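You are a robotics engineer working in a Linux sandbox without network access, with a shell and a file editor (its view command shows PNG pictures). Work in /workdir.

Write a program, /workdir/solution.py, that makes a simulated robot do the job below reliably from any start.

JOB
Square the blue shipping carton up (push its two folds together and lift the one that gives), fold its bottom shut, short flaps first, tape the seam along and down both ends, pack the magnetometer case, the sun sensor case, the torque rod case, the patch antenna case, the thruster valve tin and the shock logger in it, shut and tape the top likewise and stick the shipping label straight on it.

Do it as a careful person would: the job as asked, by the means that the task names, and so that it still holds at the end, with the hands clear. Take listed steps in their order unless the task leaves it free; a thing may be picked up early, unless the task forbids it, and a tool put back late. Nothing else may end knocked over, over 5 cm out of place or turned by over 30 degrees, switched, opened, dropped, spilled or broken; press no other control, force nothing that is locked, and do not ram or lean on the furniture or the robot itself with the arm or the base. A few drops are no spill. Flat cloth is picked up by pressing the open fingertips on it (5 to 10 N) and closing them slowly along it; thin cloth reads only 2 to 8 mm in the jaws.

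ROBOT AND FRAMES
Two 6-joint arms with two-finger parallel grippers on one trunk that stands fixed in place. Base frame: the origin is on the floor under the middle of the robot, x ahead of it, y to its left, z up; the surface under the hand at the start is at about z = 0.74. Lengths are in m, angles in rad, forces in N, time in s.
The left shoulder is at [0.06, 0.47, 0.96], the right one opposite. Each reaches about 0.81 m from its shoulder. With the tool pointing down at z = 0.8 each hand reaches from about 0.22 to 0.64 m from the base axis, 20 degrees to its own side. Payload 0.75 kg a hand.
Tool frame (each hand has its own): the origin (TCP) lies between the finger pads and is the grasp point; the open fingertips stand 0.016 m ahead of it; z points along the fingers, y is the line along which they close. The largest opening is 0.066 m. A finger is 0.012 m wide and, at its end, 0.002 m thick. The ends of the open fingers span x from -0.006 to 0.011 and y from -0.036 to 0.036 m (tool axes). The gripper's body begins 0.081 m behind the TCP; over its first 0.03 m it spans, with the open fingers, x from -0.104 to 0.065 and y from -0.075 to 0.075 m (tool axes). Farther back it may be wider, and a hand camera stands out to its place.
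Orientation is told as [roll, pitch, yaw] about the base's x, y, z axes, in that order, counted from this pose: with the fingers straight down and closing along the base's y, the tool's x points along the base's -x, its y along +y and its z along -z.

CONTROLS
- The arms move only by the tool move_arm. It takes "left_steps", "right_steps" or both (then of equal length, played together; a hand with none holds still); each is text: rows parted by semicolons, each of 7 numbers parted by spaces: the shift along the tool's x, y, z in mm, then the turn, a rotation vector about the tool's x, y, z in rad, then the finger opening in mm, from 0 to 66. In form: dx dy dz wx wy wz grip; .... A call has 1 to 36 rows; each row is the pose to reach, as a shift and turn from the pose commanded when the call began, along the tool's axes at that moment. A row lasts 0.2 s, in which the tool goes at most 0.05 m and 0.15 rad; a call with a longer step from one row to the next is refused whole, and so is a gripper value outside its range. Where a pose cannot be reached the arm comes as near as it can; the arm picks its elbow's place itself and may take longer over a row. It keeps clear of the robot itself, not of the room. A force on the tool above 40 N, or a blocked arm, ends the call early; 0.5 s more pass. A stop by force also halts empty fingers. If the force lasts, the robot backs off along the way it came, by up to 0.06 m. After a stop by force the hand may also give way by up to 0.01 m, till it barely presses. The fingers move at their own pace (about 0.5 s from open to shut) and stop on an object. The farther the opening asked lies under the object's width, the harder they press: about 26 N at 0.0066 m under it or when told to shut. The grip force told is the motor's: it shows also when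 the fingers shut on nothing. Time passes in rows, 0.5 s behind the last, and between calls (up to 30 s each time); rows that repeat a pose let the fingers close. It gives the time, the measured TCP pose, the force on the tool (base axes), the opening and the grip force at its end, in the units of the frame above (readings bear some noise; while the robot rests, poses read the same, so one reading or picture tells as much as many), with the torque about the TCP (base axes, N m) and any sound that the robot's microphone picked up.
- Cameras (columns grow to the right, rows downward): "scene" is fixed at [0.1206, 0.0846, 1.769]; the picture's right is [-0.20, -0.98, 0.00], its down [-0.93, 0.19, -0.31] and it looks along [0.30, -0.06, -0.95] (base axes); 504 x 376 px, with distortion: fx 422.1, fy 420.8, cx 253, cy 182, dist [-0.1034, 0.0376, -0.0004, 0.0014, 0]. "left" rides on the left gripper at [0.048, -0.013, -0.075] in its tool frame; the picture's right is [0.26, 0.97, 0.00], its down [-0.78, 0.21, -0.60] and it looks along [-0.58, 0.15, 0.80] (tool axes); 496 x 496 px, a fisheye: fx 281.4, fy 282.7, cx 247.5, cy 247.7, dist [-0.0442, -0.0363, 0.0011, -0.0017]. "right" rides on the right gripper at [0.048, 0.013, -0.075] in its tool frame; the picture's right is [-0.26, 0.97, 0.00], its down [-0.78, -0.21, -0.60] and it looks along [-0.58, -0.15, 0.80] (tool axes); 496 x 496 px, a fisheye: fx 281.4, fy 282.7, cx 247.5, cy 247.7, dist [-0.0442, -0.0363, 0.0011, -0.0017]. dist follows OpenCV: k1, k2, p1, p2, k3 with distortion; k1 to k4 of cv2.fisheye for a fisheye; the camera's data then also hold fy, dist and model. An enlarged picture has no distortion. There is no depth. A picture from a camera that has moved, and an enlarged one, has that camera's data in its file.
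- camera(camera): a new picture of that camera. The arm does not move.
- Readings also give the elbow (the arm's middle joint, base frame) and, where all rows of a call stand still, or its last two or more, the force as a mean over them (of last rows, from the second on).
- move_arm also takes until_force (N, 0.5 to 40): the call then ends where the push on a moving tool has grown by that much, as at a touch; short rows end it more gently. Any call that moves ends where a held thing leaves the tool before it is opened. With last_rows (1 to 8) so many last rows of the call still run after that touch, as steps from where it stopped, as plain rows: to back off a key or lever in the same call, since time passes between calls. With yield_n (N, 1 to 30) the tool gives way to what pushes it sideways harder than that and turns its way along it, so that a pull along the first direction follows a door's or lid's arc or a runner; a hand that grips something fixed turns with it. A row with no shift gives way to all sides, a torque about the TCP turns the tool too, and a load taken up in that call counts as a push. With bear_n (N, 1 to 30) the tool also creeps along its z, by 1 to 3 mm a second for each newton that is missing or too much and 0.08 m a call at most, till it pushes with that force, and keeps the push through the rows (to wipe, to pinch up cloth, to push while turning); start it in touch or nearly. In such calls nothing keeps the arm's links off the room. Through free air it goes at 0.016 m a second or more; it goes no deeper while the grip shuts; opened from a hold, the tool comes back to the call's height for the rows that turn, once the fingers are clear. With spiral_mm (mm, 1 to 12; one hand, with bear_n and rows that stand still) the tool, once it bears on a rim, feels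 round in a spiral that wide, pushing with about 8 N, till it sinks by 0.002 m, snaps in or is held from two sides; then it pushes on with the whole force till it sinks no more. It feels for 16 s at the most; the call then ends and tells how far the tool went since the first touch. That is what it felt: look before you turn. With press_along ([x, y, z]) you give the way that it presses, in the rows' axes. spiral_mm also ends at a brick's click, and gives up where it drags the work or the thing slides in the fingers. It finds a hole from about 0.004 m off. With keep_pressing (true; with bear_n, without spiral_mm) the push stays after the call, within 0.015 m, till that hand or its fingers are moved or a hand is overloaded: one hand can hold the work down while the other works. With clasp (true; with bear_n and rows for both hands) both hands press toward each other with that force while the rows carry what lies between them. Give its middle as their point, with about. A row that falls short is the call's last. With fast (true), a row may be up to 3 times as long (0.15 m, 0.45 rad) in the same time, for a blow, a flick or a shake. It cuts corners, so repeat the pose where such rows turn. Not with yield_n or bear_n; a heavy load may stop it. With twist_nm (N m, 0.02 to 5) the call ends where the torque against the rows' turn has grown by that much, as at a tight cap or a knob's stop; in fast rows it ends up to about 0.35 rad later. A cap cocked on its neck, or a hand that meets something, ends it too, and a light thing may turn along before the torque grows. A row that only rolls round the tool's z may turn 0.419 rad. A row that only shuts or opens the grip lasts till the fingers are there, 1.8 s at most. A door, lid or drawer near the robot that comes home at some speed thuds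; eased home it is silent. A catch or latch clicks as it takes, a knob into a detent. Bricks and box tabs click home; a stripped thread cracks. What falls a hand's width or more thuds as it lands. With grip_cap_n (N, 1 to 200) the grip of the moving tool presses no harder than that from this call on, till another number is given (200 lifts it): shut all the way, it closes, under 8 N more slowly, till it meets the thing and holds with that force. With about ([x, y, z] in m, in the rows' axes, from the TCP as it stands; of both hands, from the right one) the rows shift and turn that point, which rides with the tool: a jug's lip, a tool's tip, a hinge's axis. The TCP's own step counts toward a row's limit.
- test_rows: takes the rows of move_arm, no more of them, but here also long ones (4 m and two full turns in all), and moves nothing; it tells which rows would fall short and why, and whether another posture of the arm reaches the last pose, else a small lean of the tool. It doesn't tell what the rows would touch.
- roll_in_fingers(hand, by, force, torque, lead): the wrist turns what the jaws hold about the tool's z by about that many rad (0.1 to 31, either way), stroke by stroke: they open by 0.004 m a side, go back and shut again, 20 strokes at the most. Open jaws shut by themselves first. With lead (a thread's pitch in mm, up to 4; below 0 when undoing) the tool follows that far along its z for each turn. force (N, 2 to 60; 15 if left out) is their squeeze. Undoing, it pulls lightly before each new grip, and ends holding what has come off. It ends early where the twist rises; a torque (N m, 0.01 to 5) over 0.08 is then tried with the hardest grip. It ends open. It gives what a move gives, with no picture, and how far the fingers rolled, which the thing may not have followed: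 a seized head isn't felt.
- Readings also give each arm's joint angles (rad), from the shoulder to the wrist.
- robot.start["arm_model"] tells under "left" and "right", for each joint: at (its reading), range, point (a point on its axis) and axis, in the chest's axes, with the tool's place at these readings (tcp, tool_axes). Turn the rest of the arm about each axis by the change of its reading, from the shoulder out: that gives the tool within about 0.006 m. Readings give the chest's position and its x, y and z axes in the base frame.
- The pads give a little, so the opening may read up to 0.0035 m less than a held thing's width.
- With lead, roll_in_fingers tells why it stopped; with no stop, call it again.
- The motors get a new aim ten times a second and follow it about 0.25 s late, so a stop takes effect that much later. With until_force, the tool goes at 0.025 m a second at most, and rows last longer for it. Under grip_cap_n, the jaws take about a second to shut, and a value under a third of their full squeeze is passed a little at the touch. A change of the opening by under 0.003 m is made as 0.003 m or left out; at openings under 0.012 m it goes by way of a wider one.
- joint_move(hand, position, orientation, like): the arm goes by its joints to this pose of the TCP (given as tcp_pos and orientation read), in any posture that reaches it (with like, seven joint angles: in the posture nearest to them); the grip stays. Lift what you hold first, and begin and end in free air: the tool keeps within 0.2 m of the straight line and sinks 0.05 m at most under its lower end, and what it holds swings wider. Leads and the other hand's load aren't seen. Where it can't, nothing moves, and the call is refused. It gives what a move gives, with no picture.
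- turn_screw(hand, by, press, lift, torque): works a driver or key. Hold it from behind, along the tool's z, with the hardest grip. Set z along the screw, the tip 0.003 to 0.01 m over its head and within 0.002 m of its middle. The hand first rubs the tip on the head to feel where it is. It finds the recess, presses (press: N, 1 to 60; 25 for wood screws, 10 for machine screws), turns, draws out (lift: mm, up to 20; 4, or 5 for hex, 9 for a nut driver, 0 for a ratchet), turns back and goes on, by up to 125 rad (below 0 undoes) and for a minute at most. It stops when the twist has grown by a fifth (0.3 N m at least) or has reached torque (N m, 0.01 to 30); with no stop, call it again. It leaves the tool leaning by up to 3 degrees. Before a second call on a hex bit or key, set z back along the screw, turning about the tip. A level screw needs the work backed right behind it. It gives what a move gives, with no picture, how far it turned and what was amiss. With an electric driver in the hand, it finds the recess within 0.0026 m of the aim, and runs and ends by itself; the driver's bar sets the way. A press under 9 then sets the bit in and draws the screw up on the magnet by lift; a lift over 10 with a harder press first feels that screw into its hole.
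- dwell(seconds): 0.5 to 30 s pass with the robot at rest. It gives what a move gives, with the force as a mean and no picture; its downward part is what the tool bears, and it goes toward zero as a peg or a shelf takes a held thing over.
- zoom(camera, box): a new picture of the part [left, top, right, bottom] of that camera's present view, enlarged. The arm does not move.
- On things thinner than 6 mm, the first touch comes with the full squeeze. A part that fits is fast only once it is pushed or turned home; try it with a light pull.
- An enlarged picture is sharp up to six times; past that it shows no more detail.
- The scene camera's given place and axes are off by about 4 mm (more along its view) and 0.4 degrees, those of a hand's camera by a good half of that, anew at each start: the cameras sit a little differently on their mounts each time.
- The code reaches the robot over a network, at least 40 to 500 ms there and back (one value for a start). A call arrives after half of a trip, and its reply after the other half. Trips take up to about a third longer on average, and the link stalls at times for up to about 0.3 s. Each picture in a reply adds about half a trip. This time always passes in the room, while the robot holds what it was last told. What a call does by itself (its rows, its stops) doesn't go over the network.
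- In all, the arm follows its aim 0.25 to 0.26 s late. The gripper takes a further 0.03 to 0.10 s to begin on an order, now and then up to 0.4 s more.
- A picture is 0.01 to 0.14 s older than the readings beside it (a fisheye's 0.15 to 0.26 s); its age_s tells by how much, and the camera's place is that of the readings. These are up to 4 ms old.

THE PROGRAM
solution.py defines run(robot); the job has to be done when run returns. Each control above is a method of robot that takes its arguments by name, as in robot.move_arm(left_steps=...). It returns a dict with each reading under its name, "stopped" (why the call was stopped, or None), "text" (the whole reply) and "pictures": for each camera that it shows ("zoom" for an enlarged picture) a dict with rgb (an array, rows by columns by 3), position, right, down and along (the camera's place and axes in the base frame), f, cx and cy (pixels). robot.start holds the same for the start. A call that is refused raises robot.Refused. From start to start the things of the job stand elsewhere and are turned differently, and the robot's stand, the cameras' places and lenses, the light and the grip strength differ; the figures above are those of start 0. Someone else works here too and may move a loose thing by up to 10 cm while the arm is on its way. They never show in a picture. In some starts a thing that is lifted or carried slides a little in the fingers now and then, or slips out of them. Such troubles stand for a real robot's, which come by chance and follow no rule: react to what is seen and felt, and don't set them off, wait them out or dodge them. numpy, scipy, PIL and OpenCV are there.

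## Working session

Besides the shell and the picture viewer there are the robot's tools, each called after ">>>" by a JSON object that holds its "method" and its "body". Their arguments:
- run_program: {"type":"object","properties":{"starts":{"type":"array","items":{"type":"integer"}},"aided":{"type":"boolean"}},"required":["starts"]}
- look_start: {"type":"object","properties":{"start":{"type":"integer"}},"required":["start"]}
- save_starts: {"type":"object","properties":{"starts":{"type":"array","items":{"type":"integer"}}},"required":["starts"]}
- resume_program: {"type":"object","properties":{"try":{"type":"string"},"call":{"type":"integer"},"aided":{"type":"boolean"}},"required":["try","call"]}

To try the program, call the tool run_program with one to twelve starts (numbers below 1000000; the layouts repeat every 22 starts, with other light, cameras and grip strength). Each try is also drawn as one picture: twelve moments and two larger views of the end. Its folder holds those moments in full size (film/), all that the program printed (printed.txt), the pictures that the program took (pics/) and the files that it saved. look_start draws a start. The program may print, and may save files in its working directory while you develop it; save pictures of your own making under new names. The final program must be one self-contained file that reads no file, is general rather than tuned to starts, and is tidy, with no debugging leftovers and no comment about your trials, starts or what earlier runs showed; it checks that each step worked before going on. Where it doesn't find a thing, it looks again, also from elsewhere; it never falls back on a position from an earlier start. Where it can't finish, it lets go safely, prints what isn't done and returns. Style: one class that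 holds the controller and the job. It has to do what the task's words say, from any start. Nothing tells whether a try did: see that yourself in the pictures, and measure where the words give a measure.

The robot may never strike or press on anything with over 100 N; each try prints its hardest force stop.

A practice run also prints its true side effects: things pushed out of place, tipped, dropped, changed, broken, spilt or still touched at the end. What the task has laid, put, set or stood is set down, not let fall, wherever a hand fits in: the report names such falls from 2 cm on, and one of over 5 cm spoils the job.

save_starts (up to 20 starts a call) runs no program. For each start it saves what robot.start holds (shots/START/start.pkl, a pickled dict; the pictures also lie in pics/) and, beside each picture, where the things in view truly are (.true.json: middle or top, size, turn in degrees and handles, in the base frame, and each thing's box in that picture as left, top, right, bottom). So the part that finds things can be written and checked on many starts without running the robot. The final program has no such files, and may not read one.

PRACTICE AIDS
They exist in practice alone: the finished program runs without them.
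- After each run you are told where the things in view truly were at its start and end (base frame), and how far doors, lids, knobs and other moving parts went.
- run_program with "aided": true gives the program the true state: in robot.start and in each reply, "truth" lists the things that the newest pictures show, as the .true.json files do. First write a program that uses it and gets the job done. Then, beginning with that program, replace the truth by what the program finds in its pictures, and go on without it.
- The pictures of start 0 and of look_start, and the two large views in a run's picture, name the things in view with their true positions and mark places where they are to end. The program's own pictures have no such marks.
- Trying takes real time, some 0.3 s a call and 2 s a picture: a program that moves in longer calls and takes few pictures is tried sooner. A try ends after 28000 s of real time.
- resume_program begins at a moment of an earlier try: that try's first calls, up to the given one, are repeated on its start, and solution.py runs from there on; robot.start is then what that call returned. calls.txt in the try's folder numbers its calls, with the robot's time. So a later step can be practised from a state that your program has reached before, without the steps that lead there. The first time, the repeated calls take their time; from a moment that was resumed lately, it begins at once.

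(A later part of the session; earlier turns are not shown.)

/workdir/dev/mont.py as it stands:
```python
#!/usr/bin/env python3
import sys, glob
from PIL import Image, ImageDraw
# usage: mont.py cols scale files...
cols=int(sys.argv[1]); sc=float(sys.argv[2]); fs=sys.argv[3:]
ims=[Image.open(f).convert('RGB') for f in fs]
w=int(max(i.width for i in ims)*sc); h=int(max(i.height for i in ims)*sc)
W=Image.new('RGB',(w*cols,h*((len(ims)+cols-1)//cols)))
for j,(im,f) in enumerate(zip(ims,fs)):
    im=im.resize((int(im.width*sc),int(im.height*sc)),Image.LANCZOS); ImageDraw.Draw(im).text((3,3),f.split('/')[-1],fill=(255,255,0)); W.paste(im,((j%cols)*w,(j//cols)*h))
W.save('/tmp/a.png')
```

```bash
cd /workdir; awk '/^== 3/{p=1} /^== 4/{p=0} p' runs/113_start21/log.txt | cut -c1-200 | head -50;  echo; awk '/^== 3/{p=1} /^== 4/{p=0} p' runs/113_start102/log.txt | cut -c1-200 | head -50
```

```text
== 3 square the carton up
  [85] fit carton scene 0.97 [ 0.424 -0.145  0.746] 74.0 [ 3. -0.  0.  1.  0.] 
  easiest take the shock logger ['T', 0.036, 0] {'l': (0.82, [-0.5, 0.4, 1.7, -0.2, 1.1, 0.4])}
  easiest reach the folds [0.035, 28, 0, 0, 0, 0] {'l': (0.99, [-0.6, 0.8, 1.3, -0.6, 1.0, -0.0])}
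  easiest reach the folds [0, 28, 0, 0, 0, 0] {'r': (0.99, [0.1, 0.2, 2.4, 0.9, 0.6, -0.3])}
  [89] fit carton left 0.97 [ 0.425 -0.151  0.746] 74.0 [ 2. -1. -0.  1.  0.] [-1.2 -0.   0.   3.3 -0.3 -1.5]
  [91] fit carton right 1.00 [ 0.426 -0.149  0.746] 74.1 [ 2. -1. -0.  1.  0.] [ 0.9 -0.7  0.9 -1.9 -1.9  0.3]
[92] t=158 mv | l [0.454 0.069 0.747] e[ 1 -2  1] F[-5  4  2] g0.0/23 | r [ 0.369 -0.345  0.757] e[-2 -1  0] F[0 0 3] g36.0
[93] t=161 mv | l [0.455 0.068 0.742] e[ 2 -3  5] F[-6  6  6] g0.0/24 | r [ 0.371 -0.345  0.75 ] e[ 0 -1  4] F[-21 -12  29] g36.3
[94] t=162 STOP stopped in row 2 (right hand): the force on the tool passed its limit at 44 N (the readings are from | l [0.456 0.067 0.741] e[ 6  6 -1] F[-2  2  5] g0.0/23 | r [ 0.371 -0.345  0.75 ] 
[96] t=164 mv | l [0.456 0.067 0.742] e[ 0 -1  1] F[-3  4  0] g0.0/23 | r [ 0.372 -0.345  0.75 ] e[0 0 0] F[-1  1 -1] g36.0
[97] t=166 mv | l [0.449 0.056 0.746] e[20 24 -6] F[ 5 17  0] g0.0/23 | r [ 0.377 -0.333  0.76 ] e[  1 -13  -5] F[ -5 -17  -4] g38.4/8
[98] t=170 mv | l [0.45  0.06  0.745] e[16 21 -5] F[10 11  5] g0.0/23 | r [ 0.38  -0.323  0.824] e[  3 -15  -4] F[ -4 -18  -2] g38.4/8
[99] t=173 mv | l [0.447 0.057 0.745] e[ 9 14 -3] F[1 9 0] g0.0/24 | r [ 0.373 -0.332  0.76 ] e[-2 -7 -3] F[-2 -8  2] g37.2/4
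[100] t=176 mv | l [0.459 0.106 0.824] e[-1  1 -1] F[ 4 -3 -3] g0.0/24 | r [ 0.36  -0.381  0.84 ] e[ 1 -1  0] F[-2  0 -4] g36.0
  [103] fit carton scene 0.00 [ 0.426 -0.149  0.747] 74.1 [2. 0. 0. 0. 0.] 
  [103] fit carton scene 0.00 [ 0.438 -0.108  0.817] 74.1 [60.  0.  0.  0.  0.] 
  [103] fit carton scene 0.00 [ 0.432 -0.13   0.798] 74.1 [40.  0.  0.  0.  0.] 
  [103] fit carton scene 0.00 [ 0.428 -0.144  0.773] 74.1 [20.  0.  0.  0.  0.] 
  [103] fit carton scene 0.00 [ 0.426 -0.149  0.746] 74.1 [2. 0. 0. 0. 0.] 
  [103] fit carton scene 0.02 [ 0.466 -0.058  0.828] 74.2 [94.  0.  0.  0.  0.] 
  [103] fit carton scene 0.00 [ 0.426 -0.149  0.747] 74.1 [2. 0. 0. 0. 0.] 
  [103] fit carton scene 0.00 [ 0.438 -0.108  0.817] 74.1 [60.  0.  0.  0.  0.] 
  [103] fit carton scene 0.00 [ 0.432 -0.13   0.798] 74.1 [40.  0.  0.  0.  0.] 
  [103] fit carton scene 0.00 [ 0.428 -0.144  0.773] 74.1 [20.  0.  0.  0.  0.] 
  [103] fit carton scene 0.00 [ 0.426 -0.149  0.746] 74.1 [2. 0. 0. 0. 0.] 
  [103] fit carton scene 0.00 [ 0.45  -0.068  0.828] 74.1 [90.  0.  0.  0.  0.] 
  [104] fit carton scene 0.00 [ 0.45  -0.068  0.828] 74.1 [2. 0. 0. 0. 0.] 
      <118 thud>
  [121] fit carton left 0.05 [ 0.408 -0.036  0.828] 72.5 [ 1.  0.  0. -0.  0.] [-1.2  0.1 -0.1  3.3 -0.5 -1.5]
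      <130 thud, thud>
      <131 thud>
  [134] fit carton left 0.02 [0.405 0.12  0.829] 64.0 [ 2. -0.  0.  0.  0.] [-1.2  0.2 -0.   3.4 -0.4 -1.5]
  [144] fit carton left 0.06 [ 0.579 -0.047  0.829] 74.6 [13. -0.  0.  0.  0.] [-1.2  0.2  0.   3.4 -0.3 -1.5]
      <145 thud>
  [152] fit carton scene 0.63 [0.553 0.332 0.828] 92.2 [1. 0. 0. 0. 0.] 
Mishap: there is no room to reach the folds.
  [154] fit carton scene 0.99 [0.554 0.294 0.745] 91.9 [2. 0. 0. 0. 0.] 
Mishap: there is no room to reach the folds.
  [155] fit carton scene 1.00 [0.554 0.293 0.746] 91.9 [2. 0. 0. 0. 0.] 
Mishap: there is no room to reach the folds.
  [156] fit carton scene 1.01 [0.554 0.293 0.746] 91.9 [2. 0. 0. 0. 0.] 
Mishap: there is no room to reach the folds.
 truth None 
checkpoint s3 call 156
NOT DONE square the carton up
 truth None 
[156] t=284 end | l [0.15  0.611 1.043] e[-1  0  0] F[1 3 2] g14.9 | r [ 0.149 -0.611  1.043] e[-2  0  0] F[ 1 -1  0] g36.0

== 3 square the carton up
  [47] fit carton scene 0.99 [ 0.371 -0.039  0.747] 104.7 [ 2.  0.  0. -0.  0.] 
  easiest take the magnetometer case ['T', 0.05, -45] {'l': (0.64, [-0.4, 0.8, 1.3, -1.0, 0.8, 1.4])}
  easiest take the sun sensor case ['T', 0.045, 0] {'l': (0.99, [-0.6, 0.3, 1.9, 0.0, 0.9, -1.1])}
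  easiest take the torque rod case ['T', 0.028, 0] {'l': (0.98, [-0.3, 0.4, 1.7, 0.0, 1.0, -2.2])}
  easiest take the patch antenna case ['T', 0.052, -12] {'l': (0.68, [-0.5, 0.8, 1.1, -0.1, 1.0, -0.5])}
  easiest take the thruster valve tin ['T', 0.048, 0] {'l': (0.98, [-0.2, 0.7, 1.2, 0.1, 1.0, -1.8])}
  easiest take the shock logger ['T', 0.036, 0] {'l': (1.0, [-0.3, 0.2, 2.2, 0.0, 0.8, -0.1])}
  easiest reach the folds [0, 28, 0, 0, 0, 0] {'l': (0.99, [-0.7, 0.3, 2.3, -1.0, 0.3, -0.0])}
  easiest reach the folds [0.035, 20, -45, 0, 0, 0] {'r': (0.74, [0.5, 0.3, 2.1, 0.4, 0.5, 0.7])}
  [51] fit carton left 0.89 [ 0.372 -0.042  0.747] 105.2 [2. 0. 0. 0. 0.] [ 0.1 -0.1 -0.2  0.9  1.7 -0. ]
  [53] fit carton right 0.98 [ 0.371 -0.041  0.747] 104.9 [2. 1. 0. 1. 0.] [ 0.  -0.1  0.1 -0.4 -1.  -2. ]
[54] t=85 mv | l [0.315 0.17  0.745] e[ 0 -1  0] F[-2  3  2] g0.0/24 | r [ 0.4   -0.246  0.755] e[-2  0 -1] F[1 0 2] g36.1
[55] t=88 mv | l [0.316 0.169 0.742] e[ 1 -2  5] F[-14  20  25] g0.0/24 | r [ 0.399 -0.247  0.746] e[-3 -1  3] F[-11 -10  19] g37.2/4
[56] t=90 mv | l [0.318 0.163 0.741] e[ 1  2 -1] F[-4  6  5] g0.0/24 | r [ 0.401 -0.239  0.756] e[ 2 -2  0] F[-3 -5  4] g36.4
[57] t=92 mv | l [0.324 0.16  0.745] e[  1  19 -13] F[-4 28 -1] g0.0/25 | r [ 0.401 -0.239  0.756] e[ 10 -22  -3] F[  2 -28  -2] g39.8/12
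[58] t=95 mv | l [0.323 0.162 0.743] e[  1  16 -11] F[-1 15 -1] g0.0/24 | r [ 0.397 -0.223  0.823] e[ 12 -16   1] F[  3 -18   2] g38.1/6
[59] t=102 mv | l [0.319 0.159 0.752] e[-1  6 -6] F[0 3 1] g0.0/24 | r [ 0.355 -0.111  0.919] e[ 6 -1  9] F[-2 -5  7] g36.1
[60] t=106 mv | l [0.319 0.16  0.742] e[ 1  1 -2] F[-4  7  6] g0.0/24 | r [ 0.391 -0.195  0.871] e[ 5 -6  3] F[ 2 -6  8] g36.7
[61] t=109 mv | l [0.306 0.208 0.821] e[ 0  0 -1] F[ 2 -4 -3] g0.0/24 | r [ 0.404 -0.242  0.951] e[1 1 0] F[ 0  1 -4] g36.4
  [64] fit carton scene 0.99 [ 0.369 -0.034  0.779] 104.2 [24.  0.  0. -0.  0.] 
  easiest reach the folds [0, 28, 0, 0.081, 0, 1] {'l': (0.99, [-0.7, 0.3, 2.3, -1.0, 0.3, -0.0])}
  easiest reach the folds [0, 28, 0, 0.081, 0, 1] {'r': (0.99, [0.4, 0.4, 1.8, 0.6, 1.0, -0.2])}
  [68] fit carton left 1.00 [ 0.369 -0.033  0.779] 105.3 [24.  0.  0. -0.  0.] [ 0.1  0.1 -0.2  1.   1.6  0. ]
  [70] fit carton right 1.00 [ 0.369 -0.034  0.779] 104.2 [24.  0.  0.  0.  1.] [ 0.1 -0.2  0.1 -0.3 -0.8 -2.1]
[71] t=131 mv | l [0.317 0.172 0.743] e[1 0 1] F[-1  3  2] g0.0/23 | r [ 0.416 -0.22   0.802] e[0 0 0] F[0 0 2] g36.4
[72] t=133 mv | l [0.321 0.16  0.744] e[-1  6 -5] F[-6 13  2] g0.0/24 | r [ 0.414 -0.209  0.803] e[ 8 -8  2] F[ -3 -11   5] g37.2/4
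[73] t=139 mv | l [0.339 0.083 0.75 ] e[-1  9 -9] F[-1  4  0] g0.0/24 | r [ 0.393 -0.144  0.908] e[10  4 25] F[-2 -6 19] g38.9/11
[74] t=143 mv | l [0.326 0.132 0.829] e[-1  0 -1] F[ 3 -3 -3] g0.0/24 | r [ 0.393 -0.142  0.907] e[ 9  6 24] F[-3 -4 19] g37.8/8
[76] t=155 mv | l [0.151 0.611 1.046] e[0 0 3] F[ 0  1 -1] g0.0/24 | r [ 0.374 -0.04   0.859] e[11  5 28] F[ -4 -10  19] g38.1/6
[77] t=158 mv | l [0.151 0.612 1.046] e[0 0 3] F[ 0  1 -1] g0.0/24 | r [ 0.385 -0.122  0.898] e[0 6 7] F[4 4 2] g37.0
[78] t=160 mv | l [0.151 0.612 1.046] e[0 0 3] F[0 1 0] g0.0/24 | r [ 0.397 -0.151  0.906] e[0 1 1] F[ 6  3 -1] g36.4
[79] t=162 mv | l [0.151 0.612 1.047] e[1 1 4] F[0 1 0] g0.0/24 | r [ 0.411 -0.199  0.987] e[1 1 1] F[ 0  0 -4] g36.4
  [81] fit carton scene 0.98 [ 0.373 -0.061  0.828] 104.9 [90.  0. -0.  0.  0.] 
 truth None 
checkpoint s3 call 81
```

```bash
cd /workdir; for s in 103 104; do echo "#### $s"; awk '/^== 3/{p=1} /^== 4/{p=0} p' runs/113_start$s/log.txt | grep -v easiest | grep "fit\|Mishap" | cut -c1-110 | head -40; done; echo; for d in runs/11[123]_start*; do awk -v d=$(basename $d) '/^== 3/{p=1} /^== 4/{p=0} p&&/fit carton (left|right)/{n++} p&&/fit carton scene/{l=$0} END{sub(/.*fit carton scene/,"",l); print d, n/2, l}' $d/log.txt; done
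```

```text
#### 103
  [46] fit carton scene 0.98 [ 0.403 -0.064  0.747] 87.8 [ 3.  0. -0.  0.  0.] 
  [50] fit carton left 1.00 [ 0.403 -0.066  0.746] 88.3 [ 3. -0.  0.  0.  0.] [ 0.3  0.   0.2 -0.3 -1.7 -1.9]
  [52] fit carton right 0.96 [ 0.403 -0.066  0.746] 88.0 [ 2. -0.  0.  1. -0.] [-0.9 -0.3  0.   1.4  0.5  1.6]
  [60] fit carton scene 1.00 [ 0.413 -0.061  0.747] 83.9 [3. 0. 0. 0. 0.] 
  [64] fit carton left 0.94 [ 0.412 -0.062  0.747] 85.1 [2. 0. 0. 0. 0.] [ 0.3  0.1  0.2 -0.3 -1.7 -2. ]
  [66] fit carton right 0.96 [ 0.412 -0.061  0.747] 84.3 [2. 0. 0. 1. 0.] [-0.9 -0.2 -0.1  1.3  0.5  1.4]
  [77] fit carton scene 0.98 [ 0.414 -0.053  0.779] 83.1 [23.  0. -0. -0.  0.] 
  [81] fit carton left 0.98 [ 0.413 -0.054  0.779] 83.6 [23.  0. -0.  0.  0.] [ 0.3 -0.   0.3 -0.2 -1.7 -2. ]
  [83] fit carton right 0.97 [ 0.413 -0.053  0.779] 83.1 [23.  0.  0.  0.  1.] [-0.9 -0.1 -0.1  1.4  0.7  1.5]
  [95] fit carton scene 0.76 [ 0.416 -0.048  0.828] 81.7 [85. -0.  0.  0.  1.] 
  [95] fit carton scene 0.60 [ 0.414 -0.057  0.817] 82.0 [79. -0.  1. -1.  0.] 
  [95] fit carton scene 0.58 [ 0.413 -0.067  0.798] 82.5 [73. -0.  1. -1.  0.] 
  [95] fit carton scene 0.37 [ 0.404 -0.119  0.773] 82.1 [19. -0.  0. -0.  0.] 
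  [95] fit carton scene 0.36 [ 0.403 -0.122  0.746] 81.8 [2. 0. 0. 0. 0.] 
  [95] fit carton scene 0.76 [ 0.416 -0.048  0.828] 81.7 [85. -0.  0.  0.  1.] 
  [99] fit carton left 0.00 [ 0.416 -0.048  0.828] 81.7 [85. -0.  0.  0.  1.] [ 0.3  0.   0.3 -0.2 -1.6 -2. ]
  [101] fit carton right 0.14 [ 0.415 -0.049  0.829] 81.8 [85. -0.  0.  0.  1.] [-0.9 -0.1 -0.1  1.4  0.5  1.6
  [102] fit carton scene 0.44 [ 0.415 -0.048  0.828] 81.7 [85. -0.  0.  0.  1.] 
  [105] fit carton scene 0.41 [ 0.415 -0.048  0.828] 81.8 [85. -0.  0.  0.  1.] 
  [107] fit carton scene 0.85 [ 0.412 -0.071  0.829] 81.7 [85. -0. -0. -0.  1.] 
  [111] fit carton left 0.85 [ 0.411 -0.072  0.829] 81.9 [85. -0. -0. -0.  1.] [ 0.3  0.   0.3 -0.1 -1.6 -2. ]
  [113] fit carton right 0.00 [ 0.411 -0.072  0.828] 81.8 [85. -0. -0. -0.  1.] [-0.9 -0.1 -0.2  1.4  0.4  1.6
  [125] fit carton scene 0.49 [ 0.407 -0.098  0.828] 83.1 [98.  0.  1.  0.  0.] 
  [125] fit carton scene 0.98 [ 0.399 -0.144  0.817] 83.4 [33.  0. -0.  0.  0.] 
  [129] fit carton left 0.92 [ 0.399 -0.145  0.817] 83.5 [33.  0. -0. -0.  0.] [ 0.3  0.   0.3 -0.1 -1.7 -1.9]
  [131] fit carton right 1.00 [ 0.401 -0.144  0.817] 83.4 [32. -0.  0.  0.  1.] [-1.  -0.2 -0.2  1.5  0.7  1.5
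  [143] fit carton scene 0.71 [ 0.402 -0.12   0.829] 83.6 [85. -0.  0.  0.  0.] 
  [143] fit carton scene 0.55 [ 0.399 -0.144  0.817] 83.8 [79. -0.  1.  0.  0.] 
  [143] fit carton scene 0.49 [ 0.398 -0.157  0.798] 85.1 [70.  0.  1.  0.  0.] 
  [143] fit carton scene 0.35 [ 0.391 -0.203  0.773] 84.2 [23. -0.  0.  0.  0.] 
  [143] fit carton scene 0.36 [ 0.389 -0.208  0.746] 84.0 [ 6. -0.  0. -0.  0.] 
  [143] fit carton scene 0.71 [ 0.402 -0.12   0.829] 83.6 [85. -0.  0.  0.  0.] 
  [147] fit carton left 0.00 [ 0.402 -0.12   0.828] 83.6 [85. -0.  0.  0.  0.] [ 0.3  0.   0.4 -0.1 -1.7 -2. ]
  [149] fit carton right 0.60 [ 0.398 -0.117  0.829] 83.4 [72.  0.  0.  0.  0.] [-1.  -0.1 -0.2  1.3  0.4  1.6
  [161] fit carton scene 0.83 [ 0.397 -0.134  0.828] 83.5 [91.  0.  1.  0.  1.] 
#### 104
  [88] fit carton scene 0.99 [ 0.43  -0.182  0.746] 97.3 [ 3.  0.  0. -0.  0.] 
  [92] fit carton left 0.94 [ 0.431 -0.185  0.746] 97.4 [ 2. -0.  0.  0.  0.] [-0.7 -0.1  0.2  2.1 -1.1 -3.7]
  [94] fit carton right 0.98 [ 0.432 -0.183  0.746] 97.4 [ 2. -0. -0.  1.  0.] [-0.1 -0.5  0.1 -0.3  0.5  2.4]
  [105] fit carton scene 0.99 [ 0.43  -0.178  0.779] 97.3 [24.  0. -0. -0.  0.] 
  [109] fit carton left 0.98 [ 0.429 -0.178  0.779] 98.1 [24.  0. -0.  0.  0.] [-0.7 -0.   0.3  2.1 -1.1 -3.7]
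  [111] fit carton right 1.01 [ 0.429 -0.178  0.779] 97.3 [23.  0.  0.  0.  1.] [ 0.1  0.  -0.2 -0.3  0.6  2.1
  [122] fit carton scene 0.81 [ 0.429 -0.152  0.828] 97.3 [84. -0.  1. -0.  1.] 
  [126] fit carton left 0.00 [ 0.429 -0.152  0.828] 97.3 [84. -0.  1. -0.  1.] [-0.7  0.   0.4  2.1 -1.2 -3.7]
  [128] fit carton right 0.30 [ 0.43  -0.154  0.828] 97.7 [84.  0.  1.  0.  1.] [ 0.1  0.  -0.2 -0.2  0.4  2.3
  [129] fit carton scene 0.40 [ 0.427 -0.151  0.828] 97.5 [84. -0.  1.  0.  1.] 
  [132] fit carton scene 0.37 [ 0.426 -0.146  0.828] 97.4 [86. -0.  1.  0.  1.] 
  [134] fit carton scene 0.82 [ 0.431 -0.184  0.828] 97.6 [85. -0.  1.  0. -0.] 
  [138] fit carton left 0.52 [ 0.432 -0.187  0.829] 98.8 [86. -0.  1.  0. -0.] [-0.7  0.1  0.4  2.2 -1.1 -3.7]
  [140] fit carton right 0.21 [ 0.436 -0.184  0.828] 99.6 [85.  0.  1.  0. -0.] [ 0.1 -0.  -0.1 -0.3  0.6  2.4
  [141] fit carton scene 0.45 [ 0.432 -0.193  0.828] 99.1 [82. -0.  1.  0. -0.] 
  [144] fit carton scene 0.48 [ 0.432 -0.193  0.828] 99.2 [82. -0.  1.  0. -0.] 
  [146] fit carton scene 0.34 [ 0.44  -0.245  0.828] 99.2 [85. -0.  1.  0. -0.] 
  [147] fit carton scene 0.20 [ 0.414 -0.079  0.828] 96.7 [85. -0.  1.  0. -0.] 
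  [148] fit carton scene 0.16 [ 0.285 -0.271  0.828] 99.2 [85. -0.  1.  0. -0.] 
  [150] fit carton scene 0.34 [ 0.44  -0.246  0.828] 99.3 [85. -0.  1.  0. -0.] 
  [151] fit carton scene 0.17 [ 0.414 -0.078  0.828] 96.9 [85. -0.  1.  0. -0.] 
  [152] fit carton scene 0.16 [ 0.285 -0.272  0.828] 99.5 [85. -0.  1.  0. -0.] 
  [157] fit carton right 0.25 [ 0.451 -0.283  0.828] 99.6 [85.  0.  1.  0. -0.] [ 0.1 -0.1 -0.3 -0.4  0.3  2.3
  [159] fit carton right 0.20 [ 0.421 -0.111  0.829] 99.6 [85. -0.  1.  0. -0.] [ 0.   0.1 -0.1 -0.3  0.4  2.3
  [164] fit carton right 0.21 [ 0.355 -0.24   0.828] 95.2 [84. -0.  1.  0. -0.] [ 0.1 -0.  -0.5 -0.4  0.4  2.3
  [169] fit carton right 0.21 [ 0.478 -0.235  0.828] 100.5 [85.  0.  1.  0. -0.] [ 0.1 -0.1 -0.3 -0.2  0.4  2.
  [174] fit carton right 0.33 [ 0.425 -0.185  0.829] 64.6 [85. -0.  1.  0. -0.] [ 0.1  0.1 -0.2 -0.2  0.3  2.3
  [179] fit carton right 0.22 [ 0.441 -0.284  0.828] 99.7 [85. -0.  1.  0. -0.] [ 0.1  0.  -0.2 -0.3  0.4  2.3
  [181] fit carton right 0.01 [ 0.625 -0.251  0.828] 101.8 [85. -0.  1.  0. -0.] [ 0.1  0.  -0.2 -0.2  0.4  2.
  [186] fit carton right 0.21 [ 0.403 -0.211  0.828] 132.8 [85. -0.  1.  0. -0.] [ 0.1  0.  -0.3 -0.2  0.4  2.
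  [188] fit carton right 0.03 [ 0.257 -0.311  0.828] 120.7 [85. -0.  1.  0. -0.] [ 0.1  0.  -0.3 -0.3  0.4  2.
  [196] fit carton right 0.70 [ 0.44  -0.229  0.828] 98.9 [83. -0.  1.  0. -0.] [ 0.1 -0.6 -0.5  0.3  0.3  2.5
  [200] fit carton left 0.00 [ 0.44  -0.229  0.828] 98.9 [83. -0.  1.  0. -0.] [-0.8  0.   0.3  2.1 -1.2 -3.7]
  [202] fit carton right 0.60 [ 0.446 -0.235  0.828] 100.5 [81.  0.  1.  0.  0.] [ 0.2 -0.1 -0.1 -0.   0.7  2.
  [213] fit carton scene 0.42 [ 0.435 -0.217  0.828] 101.2 [90.  0.  0.  0. -0.] 
  [213] fit carton scene 1.00 [ 0.444 -0.266  0.817] 101.1 [28.  0. -0.  0.  0.] 
  [217] fit carton left 1.00 [ 0.445 -0.266  0.817] 101.4 [28.  0.  0.  0.  0.] [-0.8 -0.   0.4  2.1 -1.2 -3.7
  [219] fit carton right 1.00 [ 0.445 -0.266  0.817] 101.2 [28.  0.  0.  0.  1.] [ 0.1 -0.1 -0.2 -0.3  0.7  2.
  [230] fit carton scene 0.84 [ 0.435 -0.199  0.828] 101.1 [83.  0.  1.  0.  1.] 
  [234] fit carton left 0.22 [ 0.435 -0.199  0.828] 100.8 [83.  0.  1.  0.  1.] [-0.8 -0.   0.4  2.1 -1.2 -3.7

111_start66 2  0.82 [ 0.381 -0.073  0.828] 83.3 [91.  0.  1.  0.  1.] 
111_start67 2  0.79 [ 0.403 -0.128  0.828] 91.9 [91.  0.  1.  0.  1.] 
111_start68 2  0.96 [ 0.384 -0.054  0.829] 76.4 [92.  0. -0. -0.  0.] 
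111_start69 2  0.81 [ 0.472 -0.054  0.828] 88.9 [92.  0.  1.  1.  1.] 
111_start70 2  0.98 [ 0.365 -0.052  0.828] 99.3 [91.  0.  0.  0.  0.] 
111_start71 2  0.98 [ 0.364 -0.056  0.828] 91.8 [92. -0.  0.  0.  0.] 
111_start72 2  0.99 [ 0.426 -0.063  0.828] 84.3 [92.  0. -0.  0. -0.] 
111_start73 2  0.97 [ 0.467 -0.036  0.828] 124.8 [90.  0.  0.  0.  0.] 
111_start74 2  0.96 [ 0.381 -0.1    0.829] 86.7 [92.  0.  0. -0.  1.] 
111_start76 2  0.94 [ 0.365 -0.123  0.829] 95.5 [91. -0.  0. -0.  1.] 
111_start77 2  0.79 [ 0.352 -0.095  0.828] 90.8 [91.  0.  1.  0.  1.] 
111_start78 2  0.96 [ 0.42  -0.062  0.828] 90.5 [92.  0. -0. -0.  1.] 
112_start79 2  0.94 [ 0.427 -0.202  0.828] 89.5 [90.  0.  0.  0.  0.] 
112_start80 2  0.81 [ 0.38  -0.052  0.829] 100.0 [88. -0.  0.  0.  1.] 
112_start81 3  0.97 [ 0.388 -0.057  0.828] 80.4 [93. -0. -0. -0.  0.] 
112_start82 2  1.00 [ 0.43  -0.156  0.829] 96.3 [88.  0. -0. -0. -0.] 
112_start83 2  0.79 [ 0.517 -0.134  0.828] 101.0 [90.  0.  1.  1.  1.] 
112_start84 2  0.93 [ 0.386 -0.109  0.829] 87.9 [91. -0.  0. -0.  1.] 
112_start85 3  0.97 [ 0.42  -0.062  0.829] 86.4 [92. -0. -0. -0.  0.] 
112_start88 2  0.79 [ 0.381 -0.07   0.829] 83.5 [90.  0.  1. -0.  1.] 
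112_start89 2  0.98 [ 0.395 -0.126  0.828] 88.3 [91.  0. -0.  0.  1.] 
112_start90 2  0.95 [ 0.383 -0.046  0.829] 75.8 [93. -0. -0. -0.  0.] 
112_start92 2  0.97 [ 0.379 -0.063  0.829] 100.7 [90. -0. -0. -1. -0.] 
112_start97 2  0.98 [ 0.364 -0.14   0.828] 102.2 [90.  0.  0. -0. -0.] 
113_start100 2  0.99 [ 0.421 -0.059  0.828] 89.5 [92. -0. -0.  0.  0.] 
113_start101 3  0.97 [ 0.423 -0.191  0.828] 87.1 [91. -0. -0.  0. -0.] 
113_start102 2  0.98 [ 0.373 -0.061  0.828] 104.9 [90.  0. -0.  0.  0.] 
113_start103 7  0.83 [ 0.397 -0.134  0.828] 83.5 [91.  0.  1.  0.  1.] 
113_start104 12  0.84 [ 0.435 -0.209  0.828] 100.5 [95.  0.  1.  1.  1.] 
113_start105 2  0.93 [ 0.516 -0.132  0.828] 98.5 [89.  0.  0. -0. -0.] 
113_start106 2  0.96 [ 0.384 -0.115  0.828] 88.0 [91. -0. -0.  0. -0.] 
113_start107 2  0.97 [ 0.418 -0.063  0.828] 88.7 [90. -0. -0.  0. -0.] 
113_start110 2  0.97 [ 0.381 -0.073  0.829] 83.4 [91. -0. -0. -1.  0.] 
113_start118 2  0.74 [ 0.385 -0.096  0.828] 88.3 [91.  0.  1.  1.  1.] 
113_start20 18  0.07 [0.83  0.072 0.821] 158.5 [57.  0.  0.  0.  0.] 
113_start21 2.5  1.01 [0.554 0.293 0.746] 91.9 [2. 0. 0. 0. 0.] 
```

```bash
cd /workdir/runs; python3 /workdir/dev/mont.py 4 0.6 113_start103/f0095_carton.png 113_start103/f0099_carton.png 113_start103/f0101_carton.png 113_start103/f0107_carton.png 113_start104/f0122_carton.png 113_start104/f0126_carton.png 113_start104/f0128_carton.png 113_start104/f0134_carton.png; cat /workdir/src/10_sight.py
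```

```text
# ---------------------------------------------------------------- pictures
# A view is an enlarged picture, which has no distortion: rgb, the camera's pose, its focal length and its centre.

def camera_pose(picture):
    return pose(picture["position"], np.column_stack([picture[axis] for axis in ("right", "down", "along")]))


def project(view, points):
    """The pixels at which a view shows some points."""
    p = apply(inverse(view["pose"]), points)
    return view["centre"] + view["f"] * p[..., :2] / np.maximum(p[..., 2:], 0.004)


def on_level(view, pixels, z):
    """The points at a height that a view shows at some pixels."""
    rays = np.c_[(np.reshape(pixels, (-1, 2)) - view["centre"]) / view["f"], np.ones(np.size(pixels) // 2)]
    rays, eye = rays @ view["pose"][:3, :3].T, view["pose"][:3, 3]
    return eye + rays * (z - eye[2]) / rays[:, 2:]


def lens_pixels(lens, p):
    """Where points, given in a camera's own axes, lie in its plain picture."""
    off = np.linalg.norm(p[:, :2], axis=1, keepdims=True) + 1e-9
    r = np.minimum(np.arctan2(off, p[:, 2:]), 1.1)
    if lens.get("model") != "fisheye":
        r = np.tan(r)
    k1, k2 = lens.get("dist", (0, 0))[:2]
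    return vec(lens["cx"], lens["cy"]) + lens["f"] * p[:, :2] / off * r * (1 + k1 * r ** 2 + k2 * r ** 4)


def sample(image, pixels):
    at = np.asarray(pixels, np.float32).reshape(-1, pixels.shape[-2], 2)
    values = cv2.remap(image, at, None, cv2.INTER_LINEAR, borderMode=cv2.BORDER_REPLICATE)
    return values.reshape(pixels.shape[:-1] + image.shape[2:])


def filled(shape, outlines):
    """A mask in which the convex hull of each set of pixels is filled."""
    mask = np.zeros(shape, np.uint8)
    for outline in np.clip(outlines, -8000, 8000):
        cv2.fillConvexPoly(mask, cv2.convexHull(np.round(outline * 8).astype(np.int32)), 255, shift=3)
    return mask


def silhouette(view, boxes):
    points = corners(boxes)
    ahead = (apply(inverse(view["pose"]), points)[..., 2] > 0.01).sum(1) >= 4
    return filled(view["rgb"].shape[:2], project(view, points[ahead]))


def rim(view, boxes, count=140):
    """Points on the outline of boxes: their edges, their shares along these, and their normals in the picture."""
    mask = silhouette(view, boxes)
    contours = cv2.findContours(mask, cv2.RETR_LIST, cv2.CHAIN_APPROX_NONE)[0]
    pixels = np.vstack([c[:, 0] for c in contours] + [np.zeros((2, 2))])
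    pixels = pixels[::1 + len(pixels) // count]
    ends = corners(boxes)[:, EDGES].reshape(-1, 2, 3)
    a, b = project(view, ends).transpose(1, 0, 2)
    share = np.clip(((pixels[:, None] - a) * (b - a)).sum(2) / (((b - a) ** 2).sum(1) + 1e-9), 0, 1)
    miss = np.linalg.norm(a + share[..., None] * (b - a) - pixels[:, None], axis=2)
    edge = miss.argmin(1)
    share = share[np.arange(len(edge)), edge]
    normal = unit((b - a)[edge, ::-1] * (1, -1) + 1e-9)
    across = sample(mask, pixels[:, None] + normal[:, None] * vec(-5, -2.5, 2.5, 5)[:, None]) > 127
    good = (across[:, :2] != across[:, 2:][:, ::-1]).all(1) & (across[:, 0] == across[:, 1]) & (miss.min(1) < 1.5)
    near, far = np.maximum(apply(inverse(view["pose"]), ends[edge])[..., 2].T, 0.004)
    share = share * near / (share * near + (1 - share) * far)
    return edge[good], share[good, None], (normal * np.where(across[:, :1], 1, -1))[good]


def rim_points(boxes, edge, share):
    ends = corners(boxes)[:, EDGES].reshape(-1, 2, 3)[edge]
    return ends[:, 0] * (1 - share) + ends[:, 1] * share


def find_edges(view, likeness, pixels, normals, reach):
    """How far along its normal each pixel is from where the likeness ends (or nan), and whether it is in sight."""
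    step = np.maximum(reach / 10, 1)
    t = np.arange(-14, 15)
    at = pixels[:, None] + normals[:, None] * (step[:, None] * t)[..., None]
    like, colour = sample(likeness, at), sample(view["rgb"].astype(np.float32), at)
    hidden = (sample(view["hidden"], at) > 0) | (at < 1).any(2) | (at > np.subtract(likeness.shape[::-1], 2)).any(2)
    k, rows = np.arange(4, len(t) - 4), np.arange(len(pixels))
    blind = hidden[:, k - 3] | hidden[:, k] | hidden[:, k + 3]
    drop = np.where(blind, 0, sum(like[:, k - j] - like[:, k + j] for j in (1, 2, 3)) / 3)
    best = (drop - 0.25 * np.abs(t[k]) * (step / reach)[:, None]).argmax(1)
    strip = colour[rows[:, None], k[best, None] + np.arange(-4, 5)]
    inner, outer = strip[:, :2].mean(1, keepdims=True), strip[:, -2:].mean(1, keepdims=True)
    cover = ((strip[:, 2:7] - outer) * (inner - outer)).sum(2) / (((inner - outer) ** 2).sum(2) + 1)
    offset = (t[k[best]] - 2.5 + np.clip(cover, 0, 1).sum(1)) * step
    return np.where(drop[rows, best] > 0.4, offset, np.nan), ~blind[:, len(k) // 2]


HUES = {CARTON: (210, 25), BOARD: (210, 25), GUN: (15, 30), TAPE: (30, 20), MAGNETOMETER: (137, 30),
        SUN_SENSOR: (48, 12), ROD: (260, 25), LOGGER: (23, 13)}  # each coloured thing's hue and its spread, in degrees


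def circle(middle, radius):
    return middle + [radius * heading(turn) for turn in np.radians(np.arange(0, 360, 10))]


def tin_lids(view, image):
    """The middles of grey lids that bear the tin's white label, which shows more plainly than a lid's own edge."""
    z, light = TABLE + ITEMS[TIN][2], image.min(2)
    scale = view["f"] / math.dist(on_level(view, np.divide(light.shape[::-1], 2), z)[0], view["pose"][:3, 3])
    fine, close, wide = [np.ones((1 + 2 * round(size * scale / 2),) * 2, np.uint8) for size in (0.004, 0.012, 0.04)]
    ground = cv2.morphologyEx(cv2.morphologyEx(light, cv2.MORPH_CLOSE, fine), cv2.MORPH_OPEN, wide)
    white = (light > 0.72 * cv2.dilate(light, close)) & (light > 1.35 * ground)
    for outline in cv2.findContours(np.uint8(white), cv2.RETR_LIST, cv2.CHAIN_APPROX_SIMPLE)[0]:
        middle, sides, _ = cv2.minAreaRect(np.float32(on_level(view, outline, z)[:, :2] * 1000))
        if np.allclose(sorted(sides), (24, 34), atol=4.5):
            middle = vec(*np.divide(middle, 1000), z)
            lid = sample(image, project(view, circle(middle, 0.022))) / np.percentile(sample(light, outline[:, 0]), 90)
            if 0.25 < np.median(lid.max(1)) < 0.58 and np.median(np.ptp(lid, axis=1)) < 0.2:
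                yield middle


def likeness(name, view):
    """How much each pixel looks like a thing, from 0 to 1. Colours are taken relative to the light table."""
    image = cv2.GaussianBlur(view["rgb"].astype(np.float32), (0, 0), 0.7)
    plain = image[np.ptp(image, axis=2) < 0.25 * image.max(2)]
    if len(plain) > 1000:
        image = image * 160 / np.percentile(plain, 75, axis=0).astype(np.float32)
    hue, saturation, value = cv2.split(cv2.cvtColor(image / 160, cv2.COLOR_RGB2HSV))
    if name == TIN:
        grey = np.clip((0.75 - value) / 0.22, 0, 1) * np.clip((0.25 - saturation) / 0.1, 0, 1) * (value > 0.28)
        for middle in tin_lids(view, image):
            lid, near = [filled(grey.shape, [project(view, circle(middle, radius))]) > 0 for radius in (0.024, 0.036)]
            grey[near] = lid[near]
        return grey
    if name == LABEL:
        return np.clip((image.min(2) / 160 - 0.4) / 0.45, 0, 1)
    saturation *= value / (value + 0.08)
    vivid, dark = np.clip((saturation - 0.15) / 0.2, 0, 1), np.clip((0.55 - value) / 0.25, 0, 1)
    own = dark * (value < 0.3) * (1 - vivid)
    if name != ANTENNA:
        own = vivid * np.clip((HUES[name][1] - np.abs(wrap(hue - HUES[name][0], 360))) / 5, 0, 1)
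    if name in (*ITEMS, BOARD):
        band = 2 + int(0.005 * view["f"] / (view["pose"][2, 3] - TABLE))
        return np.maximum(vivid, dark) * (cv2.dilate(cv2.blur(own, (2, 2)), None, iterations=band) > 0.3)
    return np.maximum(own, dark * (1 - vivid)) if name == GUN else own


def around(point, reach):
    """The square area round a point, as two corners."""
    return np.array([point[:2] - reach, point[:2] + reach])


def level_grid(low, high, cell, z):
    x, y = np.meshgrid(*[np.arange(a, b, cell) for a, b in zip(low, high)])
    return np.stack([x, y, np.full_like(x, z)], axis=2)


def likely_places(view, like, boxes, middle, area, turns):
    """The best few (score, x, y, turn) in an area at which boxes, turned about a middle, would match a view."""
    size = np.linalg.norm(corners(boxes) - middle, axis=2).max()
    cell = max(0.0015, size / 60)
    half = int(1.6 * size / cell) + 5
    grid = level_grid(area[0] - half * cell, area[1] + half * cell, cell, middle[2])
    pixels = project(view, grid)
    level = sample(like, pixels) * (sample(view["hidden"], pixels) == 0)
    ray = grid.mean((0, 1)) - view["pose"][:3, 3]
    scores = []
    for turn in turns:
        points = (corners(boxes) - middle) @ rot(UP * turn).T
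        mask = filled((2 * half + 1,) * 2, (points - points[..., 2:] * ray / ray[2])[..., :2] / cell + half) // 255
        inner, outer = mask - cv2.erode(mask, None, iterations=3), cv2.dilate(mask, None, iterations=4) - mask
        scores.append(cv2.filter2D(level, -1, inner / inner.sum() - outer / outer.sum())[half:-half, half:-half])
    best, places = np.max(scores, axis=0), []
    while len(places) < 3 and best.max() > 0.12:
        row, column = np.unravel_index(best.argmax(), best.shape)
        turn = turns[np.argmax([score[row, column] for score in scores])]
        places.append((best[row, column], *grid[row + half, column + half, :2], turn))
        cv2.circle(best, (int(column), int(row)), half // 2, 0, -1)
    return places


def table_edge(view):
    """The x of the table's near edge: the last place, going away from the robot, where the level grows much lighter."""
    grid = level_grid((0.12, -0.45), (0.4, 0.45), 0.002, TABLE)
    light = sample(view["rgb"].max(2).astype(np.float32), project(view, grid))
    rise = np.median(light[:, 5:] - light[:, :-5], axis=0) / np.median(light[:, -20:])
    return grid[0, 2 + np.flatnonzero(rise >= min(0.1, rise.max()))[-1], 0]


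# What is estimated on the way: each arm's zero points and the play in its joints, each camera's shift and turn on
# its mount, each thing's shift and turn from where it was taken to be, and the carton's shear and upper flaps.
SCENE, FOLDS = "scene", "folds"
SPREADS = {FOLDS: np.ones(5), ("mount", SCENE): vec(0.003, 0.003, 0.006, 0.005, 0.005, 0.005),
           **{("mount", hand): vec(0.0015, 0.0015, 0.0015, 0.003, 0.003, 0.003) for hand in HANDS},
           **{("zero", hand): vec(0.015, 0.012, 0.012, 0.045, 0.04, 0.04) for hand in HANDS},
           **{("play", hand): vec(0.003, 0.003, 0.003, 0.005, 0.005, 0.005) for hand in HANDS},
           **{name: np.ones(6) for name in (CARTON, *SHAPES)}}
PART = {key: slice(end - len(spread), end)
        for (key, spread), end in zip(SPREADS.items(), np.cumsum([len(s) for s in SPREADS.values()]))}
EXACT = 1e-4  # the spread of what is taken as known
ENOUGH = 0.55  # the share of its outline that has to fit for a thing to count as seen
LYING, STANDING = [0.15] + [0.02] * 4, [0.04] + [0.15] * 4  # how unsure a guess at the shear and the flaps is
```

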